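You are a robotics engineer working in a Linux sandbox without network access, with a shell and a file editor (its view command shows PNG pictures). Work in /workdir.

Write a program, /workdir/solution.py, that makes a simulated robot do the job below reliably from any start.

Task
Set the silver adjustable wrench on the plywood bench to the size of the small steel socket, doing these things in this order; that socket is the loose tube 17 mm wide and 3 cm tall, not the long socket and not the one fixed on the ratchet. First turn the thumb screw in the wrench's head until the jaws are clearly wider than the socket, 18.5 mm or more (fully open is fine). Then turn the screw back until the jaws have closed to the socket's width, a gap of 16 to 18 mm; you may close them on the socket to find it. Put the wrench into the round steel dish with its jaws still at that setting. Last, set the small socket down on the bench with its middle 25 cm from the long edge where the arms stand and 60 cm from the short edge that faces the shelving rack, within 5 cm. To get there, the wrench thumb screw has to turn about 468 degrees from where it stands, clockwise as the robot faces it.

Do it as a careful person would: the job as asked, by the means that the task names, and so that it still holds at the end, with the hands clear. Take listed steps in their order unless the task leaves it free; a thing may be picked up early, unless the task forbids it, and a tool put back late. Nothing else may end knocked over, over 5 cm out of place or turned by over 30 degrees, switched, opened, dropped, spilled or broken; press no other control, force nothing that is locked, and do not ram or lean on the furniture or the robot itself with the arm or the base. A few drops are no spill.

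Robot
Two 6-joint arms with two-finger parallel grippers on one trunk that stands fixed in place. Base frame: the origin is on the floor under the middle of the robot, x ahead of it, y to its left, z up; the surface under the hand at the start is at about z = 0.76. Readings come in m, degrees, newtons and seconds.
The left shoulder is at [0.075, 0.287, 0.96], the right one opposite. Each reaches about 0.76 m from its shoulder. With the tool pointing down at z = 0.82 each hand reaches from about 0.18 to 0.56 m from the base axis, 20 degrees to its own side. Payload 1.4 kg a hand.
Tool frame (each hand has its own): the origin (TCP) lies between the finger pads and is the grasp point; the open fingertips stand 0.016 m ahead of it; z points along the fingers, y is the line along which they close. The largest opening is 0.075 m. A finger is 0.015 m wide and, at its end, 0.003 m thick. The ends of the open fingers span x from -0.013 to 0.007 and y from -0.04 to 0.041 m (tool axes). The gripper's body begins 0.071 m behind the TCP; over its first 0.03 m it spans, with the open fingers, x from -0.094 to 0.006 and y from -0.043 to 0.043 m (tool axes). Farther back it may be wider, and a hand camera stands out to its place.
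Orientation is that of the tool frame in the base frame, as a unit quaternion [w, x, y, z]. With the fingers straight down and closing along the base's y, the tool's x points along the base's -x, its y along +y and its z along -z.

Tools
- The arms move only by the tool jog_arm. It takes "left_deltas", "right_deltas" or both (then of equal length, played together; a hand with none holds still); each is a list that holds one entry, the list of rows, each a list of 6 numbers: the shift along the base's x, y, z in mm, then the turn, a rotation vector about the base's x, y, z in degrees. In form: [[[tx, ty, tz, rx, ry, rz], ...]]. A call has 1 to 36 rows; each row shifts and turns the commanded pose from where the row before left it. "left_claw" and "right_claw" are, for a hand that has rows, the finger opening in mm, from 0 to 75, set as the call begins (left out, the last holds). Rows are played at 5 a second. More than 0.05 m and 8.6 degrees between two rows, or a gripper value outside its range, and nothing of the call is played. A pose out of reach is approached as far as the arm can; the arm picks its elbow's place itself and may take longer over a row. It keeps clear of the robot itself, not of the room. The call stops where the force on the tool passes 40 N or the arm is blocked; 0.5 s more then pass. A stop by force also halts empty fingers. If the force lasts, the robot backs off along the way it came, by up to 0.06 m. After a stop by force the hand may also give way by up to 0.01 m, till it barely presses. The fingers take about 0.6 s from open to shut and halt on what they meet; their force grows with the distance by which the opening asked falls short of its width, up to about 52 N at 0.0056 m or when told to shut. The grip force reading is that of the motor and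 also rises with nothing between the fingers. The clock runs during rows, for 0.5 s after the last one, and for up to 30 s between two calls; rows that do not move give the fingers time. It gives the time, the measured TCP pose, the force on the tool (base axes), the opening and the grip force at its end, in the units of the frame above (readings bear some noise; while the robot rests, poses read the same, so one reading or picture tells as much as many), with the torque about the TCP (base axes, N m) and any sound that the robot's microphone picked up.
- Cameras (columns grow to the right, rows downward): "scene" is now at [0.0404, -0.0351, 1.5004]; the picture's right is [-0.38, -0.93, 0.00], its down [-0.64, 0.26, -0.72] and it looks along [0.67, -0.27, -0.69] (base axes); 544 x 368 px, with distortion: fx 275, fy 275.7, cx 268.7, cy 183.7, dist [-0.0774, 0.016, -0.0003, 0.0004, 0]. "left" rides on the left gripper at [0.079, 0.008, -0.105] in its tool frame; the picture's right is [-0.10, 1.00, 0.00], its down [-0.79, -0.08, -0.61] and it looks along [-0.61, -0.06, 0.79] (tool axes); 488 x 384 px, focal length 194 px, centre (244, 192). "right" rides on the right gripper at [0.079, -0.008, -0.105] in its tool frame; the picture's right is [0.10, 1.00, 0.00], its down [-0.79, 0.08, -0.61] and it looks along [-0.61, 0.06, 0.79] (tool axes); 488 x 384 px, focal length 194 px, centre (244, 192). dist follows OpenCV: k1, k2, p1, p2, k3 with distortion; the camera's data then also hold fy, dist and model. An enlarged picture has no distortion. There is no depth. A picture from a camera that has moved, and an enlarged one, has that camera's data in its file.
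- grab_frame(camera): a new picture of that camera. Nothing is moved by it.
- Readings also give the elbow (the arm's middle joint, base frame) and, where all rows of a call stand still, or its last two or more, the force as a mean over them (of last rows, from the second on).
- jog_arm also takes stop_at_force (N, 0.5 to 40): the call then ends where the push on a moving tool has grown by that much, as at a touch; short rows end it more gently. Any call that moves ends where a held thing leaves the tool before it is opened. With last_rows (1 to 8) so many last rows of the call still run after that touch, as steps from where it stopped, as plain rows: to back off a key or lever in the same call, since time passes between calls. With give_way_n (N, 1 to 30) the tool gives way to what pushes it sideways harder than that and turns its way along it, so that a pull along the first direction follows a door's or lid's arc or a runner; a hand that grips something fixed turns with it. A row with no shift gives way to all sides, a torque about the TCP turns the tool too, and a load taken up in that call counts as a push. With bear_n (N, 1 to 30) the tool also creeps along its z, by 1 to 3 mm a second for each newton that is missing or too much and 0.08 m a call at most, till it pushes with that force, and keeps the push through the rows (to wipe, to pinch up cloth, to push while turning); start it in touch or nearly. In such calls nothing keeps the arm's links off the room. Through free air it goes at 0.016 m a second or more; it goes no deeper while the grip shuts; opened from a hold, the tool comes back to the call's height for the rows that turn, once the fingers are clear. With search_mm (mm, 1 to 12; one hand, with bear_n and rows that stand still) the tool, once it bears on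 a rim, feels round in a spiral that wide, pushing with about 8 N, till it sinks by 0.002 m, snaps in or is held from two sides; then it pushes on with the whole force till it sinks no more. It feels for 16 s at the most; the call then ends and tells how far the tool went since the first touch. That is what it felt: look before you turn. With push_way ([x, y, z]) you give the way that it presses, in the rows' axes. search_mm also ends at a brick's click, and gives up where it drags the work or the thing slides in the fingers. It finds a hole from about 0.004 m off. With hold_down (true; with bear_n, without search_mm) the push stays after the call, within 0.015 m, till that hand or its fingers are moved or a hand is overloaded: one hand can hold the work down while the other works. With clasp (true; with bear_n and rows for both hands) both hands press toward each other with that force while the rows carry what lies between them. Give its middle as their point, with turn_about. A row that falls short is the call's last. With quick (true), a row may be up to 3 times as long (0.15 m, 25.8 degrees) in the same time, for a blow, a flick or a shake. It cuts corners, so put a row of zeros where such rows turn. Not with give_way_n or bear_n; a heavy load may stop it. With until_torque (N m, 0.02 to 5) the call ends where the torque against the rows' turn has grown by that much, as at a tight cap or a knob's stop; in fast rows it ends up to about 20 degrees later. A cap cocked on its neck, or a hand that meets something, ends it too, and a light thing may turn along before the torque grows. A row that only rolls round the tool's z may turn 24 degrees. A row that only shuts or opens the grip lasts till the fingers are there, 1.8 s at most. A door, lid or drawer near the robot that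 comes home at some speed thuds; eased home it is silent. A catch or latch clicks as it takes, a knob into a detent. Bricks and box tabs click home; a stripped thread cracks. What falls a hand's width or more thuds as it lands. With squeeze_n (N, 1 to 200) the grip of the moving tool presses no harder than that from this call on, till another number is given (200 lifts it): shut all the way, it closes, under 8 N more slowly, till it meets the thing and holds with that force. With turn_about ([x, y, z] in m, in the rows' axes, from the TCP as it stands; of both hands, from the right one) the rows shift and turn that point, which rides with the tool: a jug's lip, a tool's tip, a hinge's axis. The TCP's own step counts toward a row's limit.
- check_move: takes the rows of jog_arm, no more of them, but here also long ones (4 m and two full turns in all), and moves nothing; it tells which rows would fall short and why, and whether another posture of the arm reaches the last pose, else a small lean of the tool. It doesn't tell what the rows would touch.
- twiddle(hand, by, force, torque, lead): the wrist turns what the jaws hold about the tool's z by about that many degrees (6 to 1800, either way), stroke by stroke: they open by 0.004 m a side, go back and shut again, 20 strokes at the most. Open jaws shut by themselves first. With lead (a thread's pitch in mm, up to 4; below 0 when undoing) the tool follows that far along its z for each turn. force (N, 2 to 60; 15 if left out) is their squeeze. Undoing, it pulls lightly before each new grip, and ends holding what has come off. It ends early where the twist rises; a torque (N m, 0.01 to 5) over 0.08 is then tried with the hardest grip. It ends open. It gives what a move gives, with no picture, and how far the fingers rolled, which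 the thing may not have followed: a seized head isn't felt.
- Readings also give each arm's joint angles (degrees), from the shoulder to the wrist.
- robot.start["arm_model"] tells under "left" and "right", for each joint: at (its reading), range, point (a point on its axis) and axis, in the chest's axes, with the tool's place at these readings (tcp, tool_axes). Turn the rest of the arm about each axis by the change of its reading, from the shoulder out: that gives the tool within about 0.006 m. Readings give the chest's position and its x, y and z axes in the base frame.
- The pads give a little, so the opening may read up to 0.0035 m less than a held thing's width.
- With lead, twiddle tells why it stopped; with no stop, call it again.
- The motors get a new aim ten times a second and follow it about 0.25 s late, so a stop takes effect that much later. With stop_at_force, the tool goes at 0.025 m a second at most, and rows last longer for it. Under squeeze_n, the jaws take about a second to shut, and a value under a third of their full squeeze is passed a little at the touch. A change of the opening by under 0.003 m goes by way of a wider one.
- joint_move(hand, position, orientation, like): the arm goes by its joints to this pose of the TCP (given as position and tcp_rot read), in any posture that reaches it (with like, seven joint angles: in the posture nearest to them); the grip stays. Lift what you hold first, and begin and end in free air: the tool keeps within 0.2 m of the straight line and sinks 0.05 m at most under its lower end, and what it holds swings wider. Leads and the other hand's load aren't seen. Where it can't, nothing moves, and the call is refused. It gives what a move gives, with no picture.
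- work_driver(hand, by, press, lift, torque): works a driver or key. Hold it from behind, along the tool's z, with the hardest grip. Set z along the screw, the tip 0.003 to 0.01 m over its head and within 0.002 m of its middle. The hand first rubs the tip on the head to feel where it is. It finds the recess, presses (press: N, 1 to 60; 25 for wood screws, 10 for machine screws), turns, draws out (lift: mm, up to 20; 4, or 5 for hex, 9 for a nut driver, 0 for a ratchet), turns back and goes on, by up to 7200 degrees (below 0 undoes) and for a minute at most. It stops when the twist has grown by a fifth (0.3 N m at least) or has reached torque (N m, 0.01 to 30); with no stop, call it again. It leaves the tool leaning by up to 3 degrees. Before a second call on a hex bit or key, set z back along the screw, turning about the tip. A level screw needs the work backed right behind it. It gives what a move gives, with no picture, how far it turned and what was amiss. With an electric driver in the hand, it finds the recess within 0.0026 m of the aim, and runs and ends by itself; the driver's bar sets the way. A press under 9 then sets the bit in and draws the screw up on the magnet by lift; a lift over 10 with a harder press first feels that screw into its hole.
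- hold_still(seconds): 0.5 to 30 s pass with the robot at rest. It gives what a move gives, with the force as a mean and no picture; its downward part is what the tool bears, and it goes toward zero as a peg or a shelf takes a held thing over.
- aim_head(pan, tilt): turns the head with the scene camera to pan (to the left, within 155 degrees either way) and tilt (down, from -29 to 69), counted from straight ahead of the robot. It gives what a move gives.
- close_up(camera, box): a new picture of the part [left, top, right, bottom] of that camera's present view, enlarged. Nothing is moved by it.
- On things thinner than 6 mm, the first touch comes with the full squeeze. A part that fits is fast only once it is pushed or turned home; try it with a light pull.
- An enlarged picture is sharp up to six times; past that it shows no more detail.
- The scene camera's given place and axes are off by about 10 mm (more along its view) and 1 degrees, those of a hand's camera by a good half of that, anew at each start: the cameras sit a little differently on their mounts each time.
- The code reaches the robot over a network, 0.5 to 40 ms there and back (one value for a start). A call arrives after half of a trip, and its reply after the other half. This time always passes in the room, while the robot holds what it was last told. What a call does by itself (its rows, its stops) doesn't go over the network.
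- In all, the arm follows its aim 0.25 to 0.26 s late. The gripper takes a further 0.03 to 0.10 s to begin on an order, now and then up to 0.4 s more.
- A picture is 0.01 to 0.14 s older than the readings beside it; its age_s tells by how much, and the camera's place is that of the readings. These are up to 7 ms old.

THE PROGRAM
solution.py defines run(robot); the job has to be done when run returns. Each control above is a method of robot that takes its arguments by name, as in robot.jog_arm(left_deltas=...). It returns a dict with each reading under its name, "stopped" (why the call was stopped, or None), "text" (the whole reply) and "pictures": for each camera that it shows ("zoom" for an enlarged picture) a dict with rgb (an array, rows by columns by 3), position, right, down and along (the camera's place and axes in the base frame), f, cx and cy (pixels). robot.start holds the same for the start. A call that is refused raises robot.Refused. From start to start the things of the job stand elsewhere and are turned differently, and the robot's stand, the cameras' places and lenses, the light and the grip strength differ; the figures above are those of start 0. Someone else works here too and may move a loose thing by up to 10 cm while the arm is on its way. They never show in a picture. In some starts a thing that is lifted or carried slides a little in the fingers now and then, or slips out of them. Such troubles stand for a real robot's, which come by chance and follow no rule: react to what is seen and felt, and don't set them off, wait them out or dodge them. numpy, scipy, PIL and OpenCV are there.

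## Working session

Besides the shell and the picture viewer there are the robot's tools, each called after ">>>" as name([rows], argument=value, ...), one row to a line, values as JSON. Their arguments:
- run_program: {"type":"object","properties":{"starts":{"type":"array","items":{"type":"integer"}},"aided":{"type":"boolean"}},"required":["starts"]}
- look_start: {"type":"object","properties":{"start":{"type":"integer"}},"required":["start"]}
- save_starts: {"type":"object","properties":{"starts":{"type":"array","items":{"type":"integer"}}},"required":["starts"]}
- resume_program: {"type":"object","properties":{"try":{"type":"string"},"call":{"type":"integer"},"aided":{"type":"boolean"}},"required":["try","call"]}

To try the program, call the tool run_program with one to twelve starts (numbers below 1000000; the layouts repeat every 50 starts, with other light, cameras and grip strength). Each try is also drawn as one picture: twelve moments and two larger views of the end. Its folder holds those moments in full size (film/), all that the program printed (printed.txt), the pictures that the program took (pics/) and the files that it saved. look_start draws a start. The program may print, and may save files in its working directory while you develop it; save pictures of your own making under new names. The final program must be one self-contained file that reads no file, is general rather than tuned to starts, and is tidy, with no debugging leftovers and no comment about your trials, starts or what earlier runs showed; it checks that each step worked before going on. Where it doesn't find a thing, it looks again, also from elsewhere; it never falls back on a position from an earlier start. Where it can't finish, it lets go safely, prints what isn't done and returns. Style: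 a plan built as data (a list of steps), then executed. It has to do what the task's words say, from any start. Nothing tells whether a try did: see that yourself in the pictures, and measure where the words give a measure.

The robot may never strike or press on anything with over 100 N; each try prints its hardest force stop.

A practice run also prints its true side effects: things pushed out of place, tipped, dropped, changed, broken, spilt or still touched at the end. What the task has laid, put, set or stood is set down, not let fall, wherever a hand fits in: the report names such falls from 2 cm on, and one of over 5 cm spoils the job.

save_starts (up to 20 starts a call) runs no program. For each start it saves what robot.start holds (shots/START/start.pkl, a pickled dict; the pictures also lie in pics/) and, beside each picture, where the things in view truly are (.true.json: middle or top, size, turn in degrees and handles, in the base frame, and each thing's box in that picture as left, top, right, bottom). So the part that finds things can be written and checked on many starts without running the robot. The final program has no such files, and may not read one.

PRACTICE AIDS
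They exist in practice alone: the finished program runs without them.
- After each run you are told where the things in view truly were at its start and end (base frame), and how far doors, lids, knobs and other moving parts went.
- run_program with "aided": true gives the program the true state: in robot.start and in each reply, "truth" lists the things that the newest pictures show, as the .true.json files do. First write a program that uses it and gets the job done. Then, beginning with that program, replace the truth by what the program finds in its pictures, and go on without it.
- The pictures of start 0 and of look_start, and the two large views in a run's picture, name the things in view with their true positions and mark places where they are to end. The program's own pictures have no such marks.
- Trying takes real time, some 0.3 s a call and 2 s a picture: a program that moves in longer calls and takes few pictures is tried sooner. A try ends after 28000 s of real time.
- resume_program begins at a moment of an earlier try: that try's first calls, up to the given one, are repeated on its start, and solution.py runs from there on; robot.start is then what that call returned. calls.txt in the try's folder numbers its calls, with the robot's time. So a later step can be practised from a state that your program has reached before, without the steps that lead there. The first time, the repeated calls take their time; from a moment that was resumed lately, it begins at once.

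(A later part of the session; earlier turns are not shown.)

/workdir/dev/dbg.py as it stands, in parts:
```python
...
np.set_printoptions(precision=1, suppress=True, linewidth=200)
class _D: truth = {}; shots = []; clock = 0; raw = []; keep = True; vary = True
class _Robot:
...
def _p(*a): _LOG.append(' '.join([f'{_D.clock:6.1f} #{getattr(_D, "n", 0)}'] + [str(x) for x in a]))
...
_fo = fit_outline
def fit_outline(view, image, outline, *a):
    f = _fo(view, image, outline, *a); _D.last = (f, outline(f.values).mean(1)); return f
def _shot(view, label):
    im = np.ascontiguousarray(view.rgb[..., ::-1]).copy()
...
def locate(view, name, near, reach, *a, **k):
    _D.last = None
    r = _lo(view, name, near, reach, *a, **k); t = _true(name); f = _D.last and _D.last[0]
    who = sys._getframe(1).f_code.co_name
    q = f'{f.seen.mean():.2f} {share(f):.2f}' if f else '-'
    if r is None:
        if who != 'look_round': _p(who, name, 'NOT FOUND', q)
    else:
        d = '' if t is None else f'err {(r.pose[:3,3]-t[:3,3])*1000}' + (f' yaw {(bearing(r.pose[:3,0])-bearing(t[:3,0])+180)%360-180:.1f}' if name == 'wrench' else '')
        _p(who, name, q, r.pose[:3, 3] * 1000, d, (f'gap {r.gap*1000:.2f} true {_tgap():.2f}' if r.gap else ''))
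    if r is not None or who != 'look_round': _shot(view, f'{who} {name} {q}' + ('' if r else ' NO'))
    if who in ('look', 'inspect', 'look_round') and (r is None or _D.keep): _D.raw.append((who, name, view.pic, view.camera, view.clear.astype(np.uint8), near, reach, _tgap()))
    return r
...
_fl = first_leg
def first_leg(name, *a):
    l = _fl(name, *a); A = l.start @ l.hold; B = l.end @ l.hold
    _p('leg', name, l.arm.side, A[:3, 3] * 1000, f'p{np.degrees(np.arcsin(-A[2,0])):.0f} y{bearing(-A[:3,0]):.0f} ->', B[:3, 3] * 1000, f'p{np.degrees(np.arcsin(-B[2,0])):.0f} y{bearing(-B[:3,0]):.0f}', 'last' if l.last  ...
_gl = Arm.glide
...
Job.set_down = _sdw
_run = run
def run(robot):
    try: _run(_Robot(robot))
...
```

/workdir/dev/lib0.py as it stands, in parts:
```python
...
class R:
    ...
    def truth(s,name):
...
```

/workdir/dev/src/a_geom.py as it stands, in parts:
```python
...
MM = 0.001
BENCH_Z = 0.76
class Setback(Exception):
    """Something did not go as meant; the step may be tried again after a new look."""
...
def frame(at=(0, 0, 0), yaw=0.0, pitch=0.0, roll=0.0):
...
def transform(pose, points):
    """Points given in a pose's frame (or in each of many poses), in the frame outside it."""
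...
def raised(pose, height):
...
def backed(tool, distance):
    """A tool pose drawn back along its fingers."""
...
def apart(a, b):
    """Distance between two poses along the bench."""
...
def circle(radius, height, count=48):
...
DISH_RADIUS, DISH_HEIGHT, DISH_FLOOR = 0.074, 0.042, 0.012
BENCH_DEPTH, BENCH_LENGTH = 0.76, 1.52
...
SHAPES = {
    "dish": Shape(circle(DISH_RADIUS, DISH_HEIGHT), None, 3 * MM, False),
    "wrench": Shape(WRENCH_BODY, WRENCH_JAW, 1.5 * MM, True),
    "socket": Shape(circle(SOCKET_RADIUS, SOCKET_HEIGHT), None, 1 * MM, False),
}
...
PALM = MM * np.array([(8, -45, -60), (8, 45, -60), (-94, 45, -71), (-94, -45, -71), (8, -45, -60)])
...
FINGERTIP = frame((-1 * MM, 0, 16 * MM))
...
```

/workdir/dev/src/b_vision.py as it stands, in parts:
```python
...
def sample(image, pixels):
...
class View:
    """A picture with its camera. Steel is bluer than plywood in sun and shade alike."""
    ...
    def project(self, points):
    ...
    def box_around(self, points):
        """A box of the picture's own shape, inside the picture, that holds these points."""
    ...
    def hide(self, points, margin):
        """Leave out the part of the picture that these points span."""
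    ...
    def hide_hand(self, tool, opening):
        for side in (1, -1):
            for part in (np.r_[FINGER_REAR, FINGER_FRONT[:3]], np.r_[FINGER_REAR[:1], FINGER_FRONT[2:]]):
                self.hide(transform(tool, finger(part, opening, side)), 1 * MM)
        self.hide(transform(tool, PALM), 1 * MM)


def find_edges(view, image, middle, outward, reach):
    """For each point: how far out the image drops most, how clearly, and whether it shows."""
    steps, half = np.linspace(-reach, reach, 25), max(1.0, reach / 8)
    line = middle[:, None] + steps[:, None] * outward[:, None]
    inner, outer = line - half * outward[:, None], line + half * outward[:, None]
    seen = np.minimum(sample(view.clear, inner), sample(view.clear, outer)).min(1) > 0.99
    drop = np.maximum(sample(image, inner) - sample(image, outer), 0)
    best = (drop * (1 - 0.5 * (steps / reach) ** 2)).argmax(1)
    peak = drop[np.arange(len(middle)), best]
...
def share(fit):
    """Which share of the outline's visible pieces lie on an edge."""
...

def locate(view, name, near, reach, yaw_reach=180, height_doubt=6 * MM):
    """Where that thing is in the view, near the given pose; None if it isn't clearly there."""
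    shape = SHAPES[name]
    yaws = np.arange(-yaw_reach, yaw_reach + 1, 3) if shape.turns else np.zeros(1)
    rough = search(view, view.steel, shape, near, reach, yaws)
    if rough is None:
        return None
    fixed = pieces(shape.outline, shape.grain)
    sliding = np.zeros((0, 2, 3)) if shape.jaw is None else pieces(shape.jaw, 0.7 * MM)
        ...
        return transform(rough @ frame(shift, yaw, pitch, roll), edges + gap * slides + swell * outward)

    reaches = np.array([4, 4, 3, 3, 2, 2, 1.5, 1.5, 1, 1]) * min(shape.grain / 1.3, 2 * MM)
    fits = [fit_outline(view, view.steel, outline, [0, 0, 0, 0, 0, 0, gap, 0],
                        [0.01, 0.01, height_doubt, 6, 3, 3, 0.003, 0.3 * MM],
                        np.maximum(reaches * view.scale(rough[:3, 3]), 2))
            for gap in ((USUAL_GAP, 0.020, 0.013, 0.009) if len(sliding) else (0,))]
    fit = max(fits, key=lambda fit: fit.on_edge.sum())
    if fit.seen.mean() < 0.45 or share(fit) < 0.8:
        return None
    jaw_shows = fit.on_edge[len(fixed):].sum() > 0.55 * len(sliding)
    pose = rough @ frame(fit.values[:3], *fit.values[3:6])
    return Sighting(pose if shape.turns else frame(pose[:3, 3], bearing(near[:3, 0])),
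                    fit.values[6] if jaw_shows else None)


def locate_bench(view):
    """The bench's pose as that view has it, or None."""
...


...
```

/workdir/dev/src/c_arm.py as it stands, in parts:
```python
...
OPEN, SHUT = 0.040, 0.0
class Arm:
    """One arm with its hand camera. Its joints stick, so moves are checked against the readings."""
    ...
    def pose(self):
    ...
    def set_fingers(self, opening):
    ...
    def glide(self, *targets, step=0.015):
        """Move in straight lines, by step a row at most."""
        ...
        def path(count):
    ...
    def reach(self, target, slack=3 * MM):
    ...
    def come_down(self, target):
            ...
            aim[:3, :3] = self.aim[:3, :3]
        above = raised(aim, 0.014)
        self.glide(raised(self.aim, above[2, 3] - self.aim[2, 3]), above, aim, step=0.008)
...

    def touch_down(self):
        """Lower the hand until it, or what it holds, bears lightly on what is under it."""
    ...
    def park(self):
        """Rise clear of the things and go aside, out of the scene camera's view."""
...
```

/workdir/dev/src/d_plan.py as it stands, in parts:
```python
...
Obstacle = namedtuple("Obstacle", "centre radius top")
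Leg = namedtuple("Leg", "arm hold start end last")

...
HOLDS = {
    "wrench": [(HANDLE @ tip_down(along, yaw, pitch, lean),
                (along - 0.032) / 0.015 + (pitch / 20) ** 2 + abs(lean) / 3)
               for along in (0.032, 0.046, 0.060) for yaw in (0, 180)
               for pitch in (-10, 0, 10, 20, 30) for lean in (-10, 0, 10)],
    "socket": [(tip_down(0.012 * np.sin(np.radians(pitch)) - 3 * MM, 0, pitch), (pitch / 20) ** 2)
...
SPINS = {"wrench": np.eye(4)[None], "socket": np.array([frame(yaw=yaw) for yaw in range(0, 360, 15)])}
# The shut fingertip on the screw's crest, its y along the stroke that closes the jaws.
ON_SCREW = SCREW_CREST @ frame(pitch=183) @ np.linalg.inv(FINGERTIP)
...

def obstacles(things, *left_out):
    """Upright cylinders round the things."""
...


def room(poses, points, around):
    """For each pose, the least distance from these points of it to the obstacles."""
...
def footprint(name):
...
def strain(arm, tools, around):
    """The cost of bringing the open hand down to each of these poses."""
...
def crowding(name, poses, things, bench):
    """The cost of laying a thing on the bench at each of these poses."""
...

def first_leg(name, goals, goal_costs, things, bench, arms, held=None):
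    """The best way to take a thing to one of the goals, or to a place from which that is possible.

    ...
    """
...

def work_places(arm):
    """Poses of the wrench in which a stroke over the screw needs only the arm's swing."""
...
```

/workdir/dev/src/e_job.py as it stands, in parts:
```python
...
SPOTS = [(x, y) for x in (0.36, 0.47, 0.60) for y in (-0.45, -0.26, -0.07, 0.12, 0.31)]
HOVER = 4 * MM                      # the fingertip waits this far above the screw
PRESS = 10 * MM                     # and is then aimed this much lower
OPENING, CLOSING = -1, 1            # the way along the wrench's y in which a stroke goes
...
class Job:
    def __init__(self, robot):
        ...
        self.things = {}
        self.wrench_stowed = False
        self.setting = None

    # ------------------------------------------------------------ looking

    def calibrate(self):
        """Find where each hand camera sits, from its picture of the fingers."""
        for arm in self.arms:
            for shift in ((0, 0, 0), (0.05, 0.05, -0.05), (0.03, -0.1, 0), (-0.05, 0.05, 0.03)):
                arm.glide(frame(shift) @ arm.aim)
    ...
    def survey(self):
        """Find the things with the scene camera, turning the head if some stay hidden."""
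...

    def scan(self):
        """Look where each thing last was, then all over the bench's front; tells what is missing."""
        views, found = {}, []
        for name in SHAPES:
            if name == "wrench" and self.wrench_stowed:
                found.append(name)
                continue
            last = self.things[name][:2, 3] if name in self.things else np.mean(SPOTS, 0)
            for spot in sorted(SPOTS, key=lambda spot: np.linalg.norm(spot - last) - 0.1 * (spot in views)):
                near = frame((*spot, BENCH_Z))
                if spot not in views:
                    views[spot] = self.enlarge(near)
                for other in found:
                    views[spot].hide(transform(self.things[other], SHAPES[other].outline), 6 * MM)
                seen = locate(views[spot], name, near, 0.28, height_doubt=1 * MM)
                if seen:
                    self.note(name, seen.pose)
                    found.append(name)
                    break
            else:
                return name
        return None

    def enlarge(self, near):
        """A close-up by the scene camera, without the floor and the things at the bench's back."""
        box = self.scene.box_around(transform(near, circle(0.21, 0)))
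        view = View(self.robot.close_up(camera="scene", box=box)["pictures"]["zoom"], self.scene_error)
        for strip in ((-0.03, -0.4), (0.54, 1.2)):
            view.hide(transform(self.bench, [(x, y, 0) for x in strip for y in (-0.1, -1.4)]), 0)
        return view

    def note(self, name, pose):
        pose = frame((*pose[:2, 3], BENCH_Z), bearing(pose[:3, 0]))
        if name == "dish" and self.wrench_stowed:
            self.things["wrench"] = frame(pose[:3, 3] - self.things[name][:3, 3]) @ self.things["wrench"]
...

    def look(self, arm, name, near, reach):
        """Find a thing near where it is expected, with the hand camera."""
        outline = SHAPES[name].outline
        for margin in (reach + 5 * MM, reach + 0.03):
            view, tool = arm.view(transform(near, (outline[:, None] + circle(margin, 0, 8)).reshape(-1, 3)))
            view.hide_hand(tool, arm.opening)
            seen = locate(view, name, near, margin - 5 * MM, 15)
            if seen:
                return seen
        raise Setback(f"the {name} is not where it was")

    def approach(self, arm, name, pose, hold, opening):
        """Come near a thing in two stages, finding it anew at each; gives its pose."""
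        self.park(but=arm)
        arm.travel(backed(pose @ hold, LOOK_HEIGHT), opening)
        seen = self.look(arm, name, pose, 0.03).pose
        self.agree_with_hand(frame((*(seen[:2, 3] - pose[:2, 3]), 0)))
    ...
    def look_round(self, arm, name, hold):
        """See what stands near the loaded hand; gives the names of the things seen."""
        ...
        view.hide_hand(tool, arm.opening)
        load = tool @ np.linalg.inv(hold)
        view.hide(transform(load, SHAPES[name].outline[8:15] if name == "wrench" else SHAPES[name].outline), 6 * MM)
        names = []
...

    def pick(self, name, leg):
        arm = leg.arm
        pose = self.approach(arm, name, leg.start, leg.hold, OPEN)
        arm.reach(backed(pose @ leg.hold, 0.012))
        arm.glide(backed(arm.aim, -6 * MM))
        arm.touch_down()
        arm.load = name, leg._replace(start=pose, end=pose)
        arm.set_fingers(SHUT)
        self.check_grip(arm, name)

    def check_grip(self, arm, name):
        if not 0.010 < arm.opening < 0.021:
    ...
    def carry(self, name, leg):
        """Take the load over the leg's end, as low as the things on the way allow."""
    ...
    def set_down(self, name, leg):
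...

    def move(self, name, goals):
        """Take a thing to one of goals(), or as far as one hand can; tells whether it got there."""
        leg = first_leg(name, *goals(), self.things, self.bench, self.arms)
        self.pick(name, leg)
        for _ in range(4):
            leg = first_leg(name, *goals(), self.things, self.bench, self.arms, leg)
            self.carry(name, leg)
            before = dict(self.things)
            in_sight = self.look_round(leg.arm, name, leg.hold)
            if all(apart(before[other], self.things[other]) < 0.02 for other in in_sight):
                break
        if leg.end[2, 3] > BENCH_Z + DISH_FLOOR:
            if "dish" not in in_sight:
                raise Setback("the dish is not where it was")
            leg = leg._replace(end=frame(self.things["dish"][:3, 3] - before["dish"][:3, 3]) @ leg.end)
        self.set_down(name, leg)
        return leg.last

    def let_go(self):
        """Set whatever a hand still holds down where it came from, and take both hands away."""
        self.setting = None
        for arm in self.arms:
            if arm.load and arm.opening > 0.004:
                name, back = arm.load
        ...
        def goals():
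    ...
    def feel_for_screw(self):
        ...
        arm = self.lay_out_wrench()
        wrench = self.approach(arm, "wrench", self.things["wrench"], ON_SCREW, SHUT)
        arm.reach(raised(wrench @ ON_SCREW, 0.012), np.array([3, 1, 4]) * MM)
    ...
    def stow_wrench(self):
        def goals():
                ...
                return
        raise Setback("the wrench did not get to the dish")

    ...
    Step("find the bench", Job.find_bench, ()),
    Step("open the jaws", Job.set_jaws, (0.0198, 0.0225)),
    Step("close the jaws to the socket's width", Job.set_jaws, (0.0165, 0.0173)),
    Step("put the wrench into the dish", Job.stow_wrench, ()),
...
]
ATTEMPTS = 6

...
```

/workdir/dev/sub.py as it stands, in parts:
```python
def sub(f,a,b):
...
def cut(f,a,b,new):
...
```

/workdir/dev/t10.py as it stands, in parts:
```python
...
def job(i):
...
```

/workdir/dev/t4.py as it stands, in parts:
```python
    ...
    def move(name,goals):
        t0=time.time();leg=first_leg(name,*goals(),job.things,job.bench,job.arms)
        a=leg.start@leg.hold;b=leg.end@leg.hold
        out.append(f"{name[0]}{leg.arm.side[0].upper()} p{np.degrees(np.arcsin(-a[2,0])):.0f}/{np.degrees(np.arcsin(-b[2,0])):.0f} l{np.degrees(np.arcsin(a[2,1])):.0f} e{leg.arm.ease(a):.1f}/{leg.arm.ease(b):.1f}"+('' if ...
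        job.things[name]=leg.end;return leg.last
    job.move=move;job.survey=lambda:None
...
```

View /workdir/dev/m2.png

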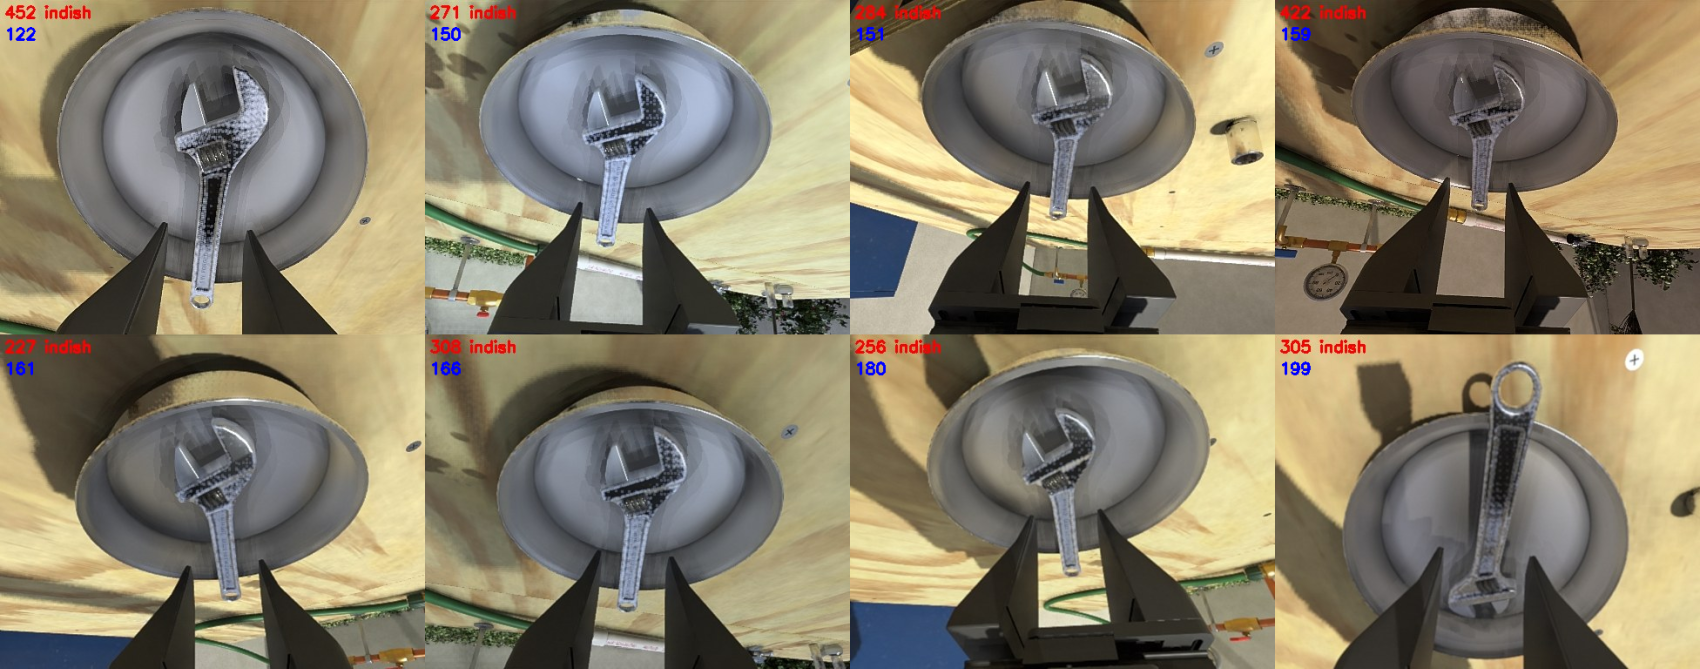

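View /workdir/dev/m.png

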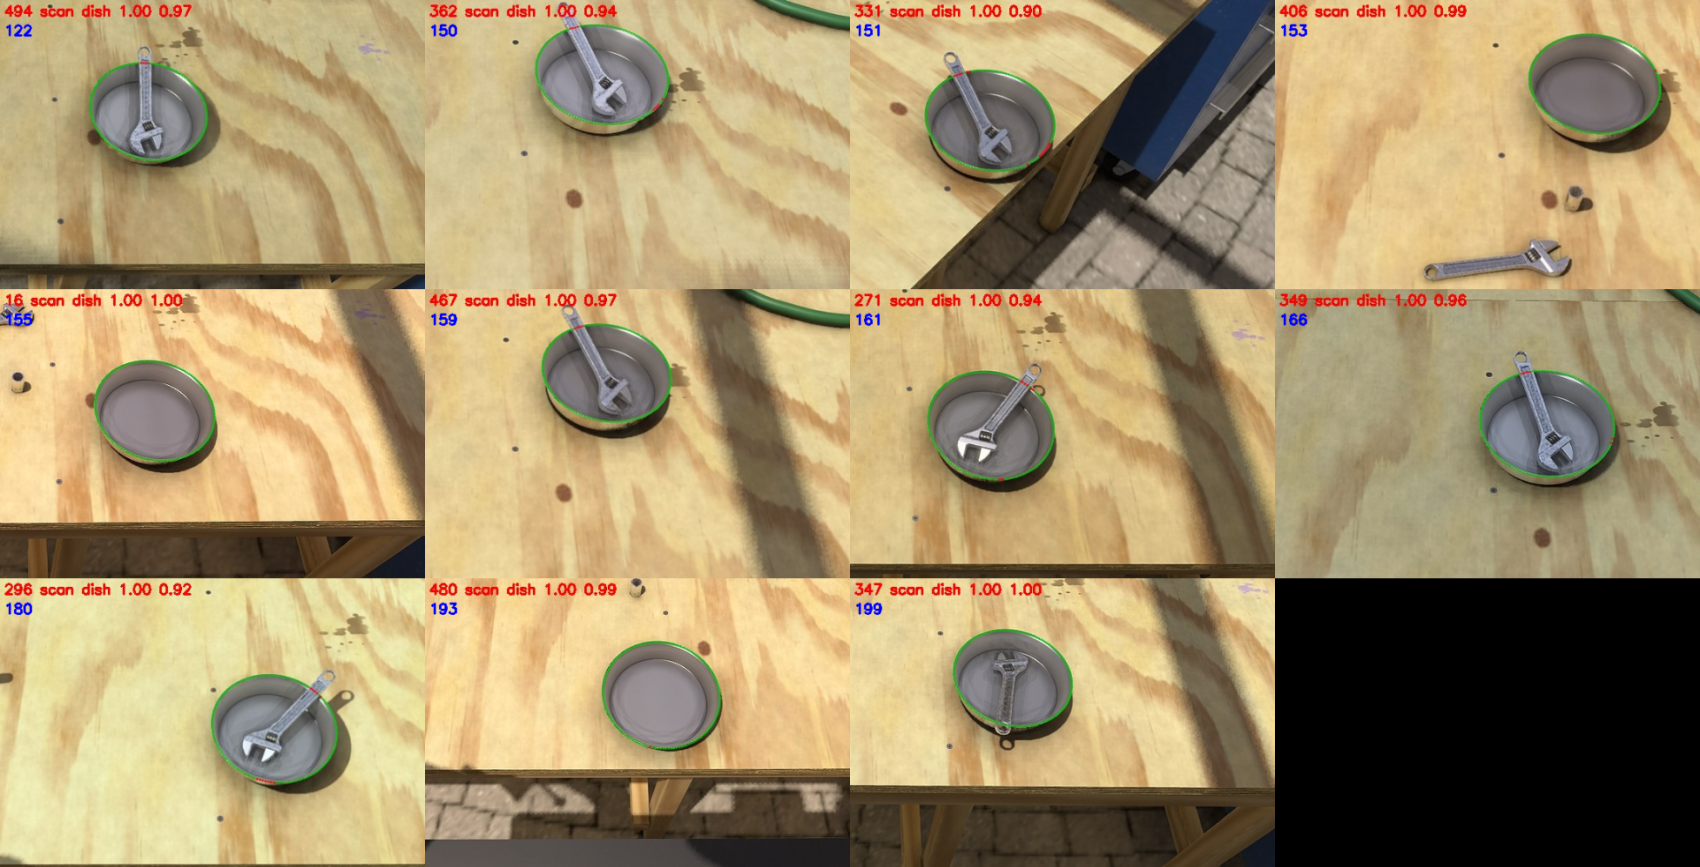

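```bash
cd /workdir; cat > /tmp/e.py <<'EOF'
import sys; sys.path.insert(0,'/workdir/dev')
from sub import sub,cut
B='src/b_vision.py';C='src/c_arm.py';D='src/d_plan.py';E='src/e_job.py'
sub(B,'''        self.hide(transform(tool, PALM), 1 * MM)
''','''        self.hide(transform(tool, PALM), 1 * MM)

    def hide_beyond(self, bench, depth):
        """Leave out all but the bench's top, from its front edge to that depth."""
        columns, rows = np.meshgrid(*[np.arange(size) for size in self.clear.shape[::-1]])
        camera = np.linalg.inv(bench) @ self.camera
        rays = np.dstack([(np.dstack([columns, rows]) - self.centre) / self.focal,
                          np.ones_like(rows)]) @ camera[:3, :3].T
        from_edge = camera[0, 3] + rays[..., 0] * camera[2, 3] / np.maximum(-rays[..., 2], 1e-6)
        self.clear[(from_edge < -0.01) | (from_edge > depth)] = 0
''')
sub(B,'yaw_reach=180, height_doubt=6 * MM):','yaw_reach=180, height_doubt=6 * MM, least_share=0.7):')
sub(B,'fit.seen.mean() < 0.45 or share(fit) < 0.8:','fit.seen.mean() < 0.45 or share(fit) < least_share:')
sub(B,'def locate_bench(view):','''def detail_in_dish(view, dish):
    """How much fine detail shows on the dish's floor, which is smooth when it is empty."""
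    xs, ys = np.meshgrid(*[np.arange(-0.05, 0.05, 1 * MM)] * 2)
    floor = sample(view.dark, view.project(transform(dish, np.dstack([xs, ys, np.full_like(xs, DISH_FLOOR)]))))
    return np.percentile(abs(floor - cv2.medianBlur(floor, 5))[np.hypot(xs, ys) < 0.038], 95)


def locate_bench(view):''')
sub(C,'above = raised(aim, 0.014)','above = raised(aim, 0.02)')

sub(D,'Leg = namedtuple("Leg", "arm hold start end last")','''# take: the tool in the thing's frame before the fingers shut; hold: the same afterwards.
Leg = namedtuple("Leg", "arm take hold end last")''')
sub(D,'''# The shut fingertip on''','''# For the sake of reach, the fingers may meet the handle askew and turn it as they shut.
SKEWS = (0, -25, 25)
# The shut fingertip on''')
cut(D,'def first_leg(','def work_places','''def takes(name, holds, things):
    """By twist and hold: tool poses in the thing's frame from which to take it, and their costs."""
    if not SHAPES[name].turns:
        return SPINS[name][:, None] @ holds, 0
    pivots = np.array([frame((hold @ FINGERTIP)[:3, 3]) for hold in holds])
    twists = np.array([pivots @ frame(yaw=skew) @ np.linalg.inv(pivots) for skew in SKEWS])
    free = room(things[name] @ twists, footprint(name), obstacles(things, name)) > 0.008
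    return twists @ holds, np.where(free, 9, 200) * np.array(SKEWS, bool)[:, None]


def first_leg(name, goals, goal_costs, things, bench, arms, failed, held=None):
    """The best way to take a thing to one of the goals, or to a place from which that is possible.

    Takes like those of the failed legs cost more. With held, a leg whose hold has been taken
    already, only the place is chosen anew.
    """
    holds, hold_costs = (np.array(column) for column in zip(*HOLDS[name]))
    starts, start_costs = takes(name, holds, things)
    for leg in failed:
        start_costs = start_costs + 3 * (abs(starts - leg.take).max((-1, -2)) < 0.25)
    relays = np.array([frame((x, y, BENCH_Z), yaw) for x in np.arange(0.30, 0.52, 0.05)
                       for y in np.arange(-0.15, 0.16, 0.06)
                       for yaw in (range(0, 360, 30) if SHAPES[name].turns else [0])])
    relay_costs = crowding(name, relays, things, bench)
    ends = np.r_[goals, relays[np.isfinite(relay_costs)]]
    end_costs = np.r_[goal_costs, relay_costs[np.isfinite(relay_costs)]]
    around = obstacles(things, name)

    def put_costs(arm):
        """By end, spin and hold."""
        tools = ends[:, None, None] @ SPINS[name][:, None] @ holds
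        return np.where(in_dish(ends)[:, None, None], strain(arm, tools, obstacles(things, name, "dish")),
                        strain(arm, tools, around))

    puts = [put_costs(arm) for arm in arms]
    onward = np.full(len(ends), 100.0)
    for put in (put.min(1) for put in puts):
        finish = (put[:len(goals)] + goal_costs[:, None]).min(0) + hold_costs
        onward = np.minimum(onward, 6 + (put + finish).min(1))
    onward[:len(goals)] = 0
    best, leg = np.inf if held else 100.0, None
    for arm, put in zip(arms, puts):
        if held:
            take = np.where((holds == held.hold).all((1, 2)) & (arm is held.arm), 0, np.inf)[None]
        else:
            take = strain(arm, things[name] @ starts, around) + start_costs + hold_costs
        total = put + take.min(0) + (end_costs + onward)[:, None, None]
        end, spin, hold = np.unravel_index(total.argmin(), total.shape)
        if total.min() < best:
            best = total.min()
            leg = Leg(arm, starts[take[:, hold].argmin(), hold], holds[hold],
                      ends[end] @ SPINS[name][spin], end < len(goals))
    if leg is None:
        raise Setback(f"neither arm has a way to move the {name}")
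    return leg


''')
sub(D,'def obstacles(things','''def in_dish(poses):
    return poses[..., 2, 3] > BENCH_Z + DISH_FLOOR


def obstacles(things''')

sub(E,'PRESS = 10 * MM ','PRESS = 11.5 * MM')
sub(E,'''        self.wrench_stowed = False
''','''        self.failed_legs = []
        self.wrench_taken = self.wrench_stowed = False
''')
cut(E,'    def scan(self):','    def note(self','''    def scan(self):
        """Look where each thing last was, then all over the bench's front; tells what is missing."""
        views = {}

        def find(name, *others):
            last = self.things[name][:2, 3] if name in self.things else np.mean(SPOTS, 0)
            for spot in sorted(SPOTS, key=lambda spot: np.linalg.norm(spot - last) - 0.1 * (spot in views)):
                near = frame((*spot, BENCH_Z))
                if spot not in views:
                    views[spot] = self.enlarge(near, 0.21)
                for other in others:
                    views[spot].hide(transform(self.things[other], SHAPES[other].outline), 6 * MM)
                seen = locate(views[spot], name, near, 0.28, height_doubt=1 * MM, least_share=0.8)
                if seen:
                    self.note(name, seen.pose)
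                    return True
            return False

        if not find("dish"):
            return "dish"
        dish = self.things["dish"]
        self.wrench_stowed = self.wrench_taken and detail_in_dish(self.enlarge(dish, 0.1), dish) > 0.02
        if not self.wrench_stowed and not find("wrench", "dish"):
            return "wrench"
        return None if find("socket", "dish", "wrench") else "socket"

    def enlarge(self, near, radius):
        """A close-up by the scene camera, without the floor and the things at the bench's back."""
        box = self.scene.box_around(transform(near, circle(radius, 0)))
        view = View(self.robot.close_up(camera="scene", box=box)["pictures"]["zoom"], self.scene_error)
        view.hide_beyond(self.bench, 0.54)
        return view

''')
cut(E,'    def look(self','    def approach','''    def look(self, arm, name, near, reach):
        """Find a thing near where it is expected, with the hand camera."""
        outline = SHAPES[name].outline
        for margin, step_back in ((reach, 0), (reach + 0.025, 0), (reach + 0.025, 0.025)):
            if step_back:
                arm.glide(backed(arm.aim, step_back))
            points = (outline[:, None] + circle(margin + 5 * MM, 0, 8)).reshape(-1, 3)
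            view, tool = arm.view(transform(near, points))
            view.hide_hand(tool, arm.opening)
            view.hide_beyond(self.bench, BENCH_DEPTH)
            seen = locate(view, name, near, margin, 15)
            if seen:
                return seen
        raise Setback(f"the {name} is not where it was")

''')
sub(E,'''        load = tool @ np.linalg.inv(hold)
''','''        view.hide_beyond(self.bench, BENCH_DEPTH)
        load = tool @ np.linalg.inv(hold)
''')
cut(E,'    def pick(self','    def check_grip','''    def pick(self, name, leg):
        arm = leg.arm
        tool = self.approach(arm, name, leg.take, OPEN) @ leg.take
        arm.reach(backed(tool, 0.012))
        arm.glide(backed(arm.aim, -6 * MM))
        arm.touch_down()
        arm.load = name, leg._replace(end=tool @ np.linalg.inv(leg.hold))
        arm.set_fingers(SHUT)
        self.check_grip(arm, name)

''')
sub(E,'def approach(self, arm, name, pose, hold, opening):','def approach(self, arm, name, hold, opening):')
sub(E,'''        self.park(but=arm)
''','''        pose = self.things[name]
        self.park(but=arm)
''')
sub(E,'self.approach(arm, "wrench", self.things["wrench"], ON_SCREW, SHUT)','self.approach(arm, "wrench", ON_SCREW, SHUT)')
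cut(E,'    def move(self','    def let_go','''    def move(self, name, goals):
        """Take a thing to one of goals(), or as far as one hand can."""
        def choose(held=None):
            return first_leg(name, *goals(), self.things, self.bench, self.arms, self.failed_legs, held)

        leg = choose()
        self.failed_legs.append(leg)
        self.pick(name, leg)
        for _ in range(4):
            leg = choose(leg)
            self.carry(name, leg)
            before = dict(self.things)
            in_sight = self.look_round(leg.arm, name, leg.hold)
            if all(apart(before[other], self.things[other]) < 0.02 for other in in_sight):
                break
        if in_dish(leg.end):
            if "dish" not in in_sight:
                raise Setback("the dish is not where it was")
            leg = leg._replace(end=frame(self.things["dish"][:3, 3] - before["dish"][:3, 3]) @ leg.end)
        self.set_down(name, leg)
        self.failed_legs.clear()

''')
cut(E,'''        self.setting = None
        for _ in range(3):
            self.survey()''','        raise Setback("the wrench did not get to the dish")','''        self.setting = None
        for _ in range(4):
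            self.survey()
            if self.wrench_stowed:
                return
            self.wrench_taken = True
            self.move("wrench", goals)
''')
sub(E,'(0.0198, 0.0225)','(0.0197, 0.0225)')
sub(E,'(0.0165, 0.0173)','(0.0166, 0.0173)')
sub(E,'ATTEMPTS = 6','ATTEMPTS = 8')
G='dbg.py'
sub(G,'vary = True','vary = False')
sub(G,"l = _fl(name, *a); A = l.start @ l.hold;","l = _fl(name, *a); A = a[2][name] @ l.take;")
sub(G,"'last' if l.last else 'VIA')","'last' if l.last else 'VIA', 'SKEW' if name == 'wrench' and abs(l.take - l.hold).max() > 0.01 else '')")
sub(G,"_D.last = (f, outline(f.values).mean(1)); return f","""
    if _D.last is None or f.on_edge.sum() > _D.last[0].on_edge.sum(): _D.last = (f, outline(f.values).mean(1))
    return f""".lstrip(' '))
sub(G,"f = _fo(view, image, outline, *a); \n","f = _fo(view, image, outline, *a)\n")
sub(G,"class _D: truth","class _D: last = None; truth")
sub(G,"    who = sys._getframe(1).f_code.co_name\n    q =","    who = sys._getframe(1).f_code.co_name.replace('find', 'scan')\n    q =")
sub(G,"_run = run\n","""_cd = Arm.come_down
def _cdw(s, target):
    _cd(s, target); _p('   down miss', (s.pose[:3, 3] - target[:3, 3]) * 1000, 'lag', s.lag * 1000, s.reading[s.side + '_contact_force'])
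Arm.come_down = _cdw
_dd = detail_in_dish
def detail_in_dish(view, dish):
    r = _dd(view, dish); _p('detail', f'{r:.4f}'); _D.raw.append(('detail', 'dish', view.pic, view.camera, view.clear.astype(np.uint8), dish, 0, _D.truth.get('adjustable wrench', {}).get('centre'))); return r
_sv = Job.survey
def _svw(s):
    _sv(s)
    if not s.wrench_taken and not getattr(_D, 'once', 0): _D.once = 1; detail_in_dish(s.enlarge(s.things['dish'], 0.1), s.things['dish'])
Job.survey = _svw
_run = run
""")
sub('t4.py',"job.arms)\n        a=leg.start@leg.hold","job.arms,[])\n        a=job.things[name]@leg.take")
sub('t4.py',"('' if leg.last else ' VIA'))","('' if leg.last else ' VIA')+(' SKEW' if name=='wrench' and abs(leg.take-leg.hold).max()>.01 else ''))")
sub('t4.py',"job.things[name]=leg.end;return leg.last","job.things[name]=leg.end;job.wrench_stowed|=bool(in_dish(leg.end))")
EOF
python3 /tmp/e.py && dev/build.sh && time python3 dev/t4.py | cut -c1-200; python3 dev/t10.py '016*'
```

```text
1218 solution.py
0 wL p30/30 l0 e0.7/1.0 | [right] | wR p20/36 l0 e1.0/1.0 | sR p0/0 l0 e1.0/1.0 VIA | sL p20/20 l0 e1.0/1.0
1 wL p0/0 l0 e1.0/0.1 | [left] | wL p0/0 l0 e1.0/1.0 VIA | wR p10/26 l0 e1.0/1.0 | sL p35/35 l0 e0.8/1.0
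2 wR p10/10 l-10 e1.0/1.0 | [right] | wR p10/26 l0 e1.0/1.0 | sL p20/20 l0 e1.0/1.0
3 wL p10/10 l0 e0.4/1.0 | [right] | wR p20/36 l0 e1.0/1.0 | sL p35/35 l0 e0.9/1.0
4 [right] | wR p10/26 l0 e1.0/1.0 | sL p0/0 l0 e1.0/1.0
5 wL p29/29 l10 e0.6/1.0 | [right] | wR p0/16 l0 e1.0/1.0 | sL p20/20 l0 e0.8/1.0
6 wL p20/20 l0 e1.0/1.0 | [right] | wR p0/16 l0 e1.0/1.0 | sL p20/20 l0 e1.0/1.0
7 wR p20/20 l0 e1.0/1.0 | [right] | wR p0/16 l0 e1.0/1.0 | sL p0/0 l0 e1.0/1.0
8 wR p0/0 l0 e1.0/1.0 | [right] | wR p0/16 l0 e1.0/1.0 | sL p20/20 l0 e1.0/1.0
9 wL p29/29 l10 e1.0/1.0 | [right] | wR p20/36 l0 e1.0/1.0 | sL p28/28 l0 e1.0/1.0
10 wR p10/10 l0 e1.0/1.0 | [right] | wR p10/26 l0 e1.0/1.0 | sL p20/20 l0 e0.8/1.0
11 [left] | wL p20/36 l0 e1.0/1.0 | sL p0/0 l0 e1.0/1.0
12 wL p0/0 l0 e0.9/1.0 | [left] | wL p10/26 l0 e1.0/1.0 | sL p0/0 l0 e1.0/1.0
13 [right] | wR p0/16 l0 e1.0/1.0 | sL p0/0 l0 e1.0/1.0
14 wR p10/10 l0 e1.0/1.0 | [right] | wR p0/16 l0 e1.0/1.0 | sL p0/0 l0 e1.0/1.0
15 [right] | wR p0/16 l0 e1.0/1.0 | sR p20/20 l0 e1.0/1.0 VIA | sL p0/0 l0 e1.0/1.0
16 [left] | wL p0/0 l0 e1.0/1.0 VIA | wR p10/26 l0 e0.9/1.0 | sL p0/0 l0 e0.5/1.0
17 wL p20/20 l0 e1.0/0.8 | [right] | wR p10/26 l0 e1.0/1.0 | sL p0/0 l0 e1.0/1.0
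19 wL p0/0 l0 e1.0/1.0 | [right] | wR p0/16 l0 e1.0/1.0 | sL p0/0 l0 e1.0/1.0
20 wL p10/10 l0 e1.0/1.0 | [right] | wR p20/36 l0 e1.0/1.0 | sL p20/20 l0 e0.9/1.0
21 wL p30/30 l0 e1.0/1.0 VIA | wL p-10/-10 l0 e0.6/1.0 | [left] | wL p0/16 l0 e1.0/1.0 | sL p20/20 l0 e1.0/1.0
22 wL p10/10 l0 e1.0/1.0 | [right] | wR p0/16 l0 e1.0/1.0 | sL p0/0 l0 e0.9/1.0
23 wR p0/0 l0 e1.0/1.0 | [right] | wR p0/16 l0 e1.0/1.0 | sL p0/0 l0 e1.0/1.0
24 wR p0/0 l0 e1.0/1.0 | [right] | wR p0/16 l0 e1.0/1.0 | sL p20/20 l0 e1.0/1.0
25 [right] | wR p0/16 l0 e1.0/1.0 | sL p28/28 l0 e1.0/1.0
26 [left] | wR p0/16 l0 e1.0/1.0 | sL p20/20 l0 e1.0/1.0
27 wL p0/0 l0 e1.0/1.0 | [right] | wR p0/16 l0 e1.0/1.0 | sL p0/0 l0 e0.8/1.0
28 wL p10/10 l0 e1.0/1.0 | [right] | wR p0/16 l0 e1.0/1.0 | sL p20/20 l0 e1.0/1.0
29 [right] | wR p0/16 l0 e1.0/1.0 | sL p0/0 l0 e1.0/1.0
30 wL p0/0 l0 e1.0/0.1 | [left] | wL p10/26 l0 e1.0/0.6 | sL p0/0 l0 e1.0/1.0
31 wR p20/20 l0 e0.5/1.0 | [right] | wR p0/16 l0 e1.0/1.0 | sL p0/0 l0 e1.0/1.0
32 wR p20/20 l0 e0.6/1.0 | [right] | wR p0/16 l0 e1.0/1.0 | sL p0/0 l0 e1.0/1.0
33 [left] | wR p20/36 l0 e0.7/1.0 | sL p20/20 l0 e1.0/1.0
34 wL p0/0 l0 e1.0/1.0 | [right] | wR p0/16 l0 e1.0/1.0 | sL p0/0 l0 e1.0/1.0
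35 wR p20/20 l0 e1.0/1.0 | [right] | wR p0/16 l0 e1.0/1.0 | sL p20/20 l0 e1.0/1.0
36 wL p10/10 l0 e1.0/1.0 | [right] | wR p0/16 l0 e1.0/1.0 | sL p0/0 l0 e0.7/1.0
37 wL p10/10 l0 e1.0/1.0 | [right] | wR p10/26 l0 e1.0/1.0 | sL p28/28 l0 e1.0/1.0
38 wL p0/0 l0 e1.0/1.0 | [right] | wR p0/16 l0 e1.0/1.0 | sL p0/0 l0 e1.0/1.0
39 wR p10/10 l-10 e1.0/1.0 | [right] | wR p10/26 l0 e1.0/0.8 | sL p20/20 l0 e1.0/1.0
40 wL p0/0 l0 e1.0/1.0 | [right] | wR p0/16 l0 e1.0/1.0 | sL p0/0 l0 e1.0/1.0
41 [left] | wR p20/36 l0 e1.0/1.0 | sL p0/0 l0 e1.0/1.0
42 wR p10/10 l0 e0.9/1.0 | [right] | wR p0/16 l0 e1.0/1.0 | sL p0/0 l0 e1.0/1.0
43 wR p30/30 l0 e1.0/1.0 | [right] | wR p0/16 l0 e1.0/1.0 | sL p35/35 l0 e0.8/1.0
44 wR p10/10 l0 e1.0/1.0 | [right] | wR p0/16 l0 e1.0/1.0 | sL p20/20 l0 e1.0/1.0
45 wL p0/0 l0 e1.0/1.0 | [right] | wR p0/16 l0 e1.0/1.0 | sL p20/20 l0 e1.0/1.0
46 wL p30/30 l0 e0.8/1.0 | [right] | wR p0/16 l0 e1.0/1.0 | sL p10/10 l0 e1.0/1.0
47 wL p20/20 l0 e1.0/0.8 | [right] | wR p10/26 l0 e1.0/1.0 | sL p0/0 l0 e1.0/1.0
48 wR p0/0 l0 e1.0/1.0 | [right] | wR p0/16 l0 e1.0/1.0 | sL p0/0 l0 e1.0/1.0
49 wL p20/20 l0 e1.0/1.0 | [left] | wL p0/0 l0 e1.0/1.0 VIA | wR p20/4 l0 e0.8/1.0 | sL p28/28 l0 e1.0/1.0
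68 wR p0/0 l0 e1.0/1.0 | [right] | wR p0/16 l0 e1.0/1.0 | sL p28/28 l0 e1.0/1.0
122 wL p10/10 l0 e1.0/1.0 | [right] | wR p0/16 l0 e1.0/1.0 | sL p0/0 l0 e0.9/1.0
150 wL p30/30 l0 e0.7/1.0 | [right] | wR p20/36 l0 e1.0/1.0 | sR p0/0 l0 e1.0/1.0 VIA | sL p20/20 l0 e1.0/1.0
151 wL p0/0 l0 e1.0/0.1 | [left] | wL p0/0 l0 e1.0/1.0 VIA | wR p10/26 l0 e1.0/1.0 | sL p35/35 l0 e0.8/1.0
153 wL p10/10 l0 e0.4/1.0 | [right] | wR p20/36 l0 e1.0/1.0 | sL p35/35 l0 e0.9/1.0
159 wL p29/29 l10 e1.0/1.0 | [right] | wR p20/36 l0 e1.0/1.0 | sL p28/28 l0 e1.0/1.0
161 [left] | wL p20/36 l0 e1.0/1.0 | sL p0/0 l0 e1.0/1.0
166 [left] | wL p0/0 l0 e1.0/1.0 VIA | wR p10/26 l0 e0.9/1.0 | sL p0/0 l0 e0.5/1.0
171 wL p30/30 l0 e1.0/1.0 VIA | wL p-10/-10 l0 e0.6/1.0 | [left] | wL p0/16 l0 e1.0/1.0 | sL p20/20 l0 e1.0/1.0
180 wL p0/0 l0 e1.0/0.1 | [left] | wL p10/26 l0 e1.0/0.6 | sL p0/0 l0 e1.0/1.0
193 wR p30/30 l0 e1.0/1.0 | [right] | wR p0/16 l0 e1.0/1.0 | sL p35/35 l0 e0.8/1.0
199 wL p20/20 l0 e1.0/1.0 | [left] | wL p0/0 l0 e1.0/1.0 VIA | wR p20/4 l0 e0.8/1.0 | sL p28/28 l0 e1.0/1.0
[0.     0.     0.1946 0.2304]
('look', 'wrench') 111 miss []
  share [0.82 0.85 0.89 0.89 0.89 0.89 0.89 0.9 ] dz [-11.2  -3.    1.9   8.8  10.4] gap [-0.67 -0.43 -0.26  0.27  0.61] swell [-0.81 -0.64 -0.18  0.09  0.24]
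('look', 'socket') 18 miss []
  share [0.79 0.81 0.81 0.88 0.9  0.9  0.9  0.92] dz [-6.  -5.2 -1.4  0.8  3.7] gap [-17.47 -17.37 -16.85 -16.44 -16.35] swell [-0.31 -0.28 -0.07  0.04  0.23]
('inspect', 'wrench') 61 miss []
  share [0.97 0.98 0.98 0.98 0.98 0.98 0.99 0.99] dz [-1.2 -0.3  1.   2.6  3.8] gap [-0.44 -0.31 -0.14  0.27  0.6 ] swell [-0.26 -0.23 -0.1  -0.01  0.04]
real	1m1.925s
user	1m1.152s
sys	0m0.829s
```

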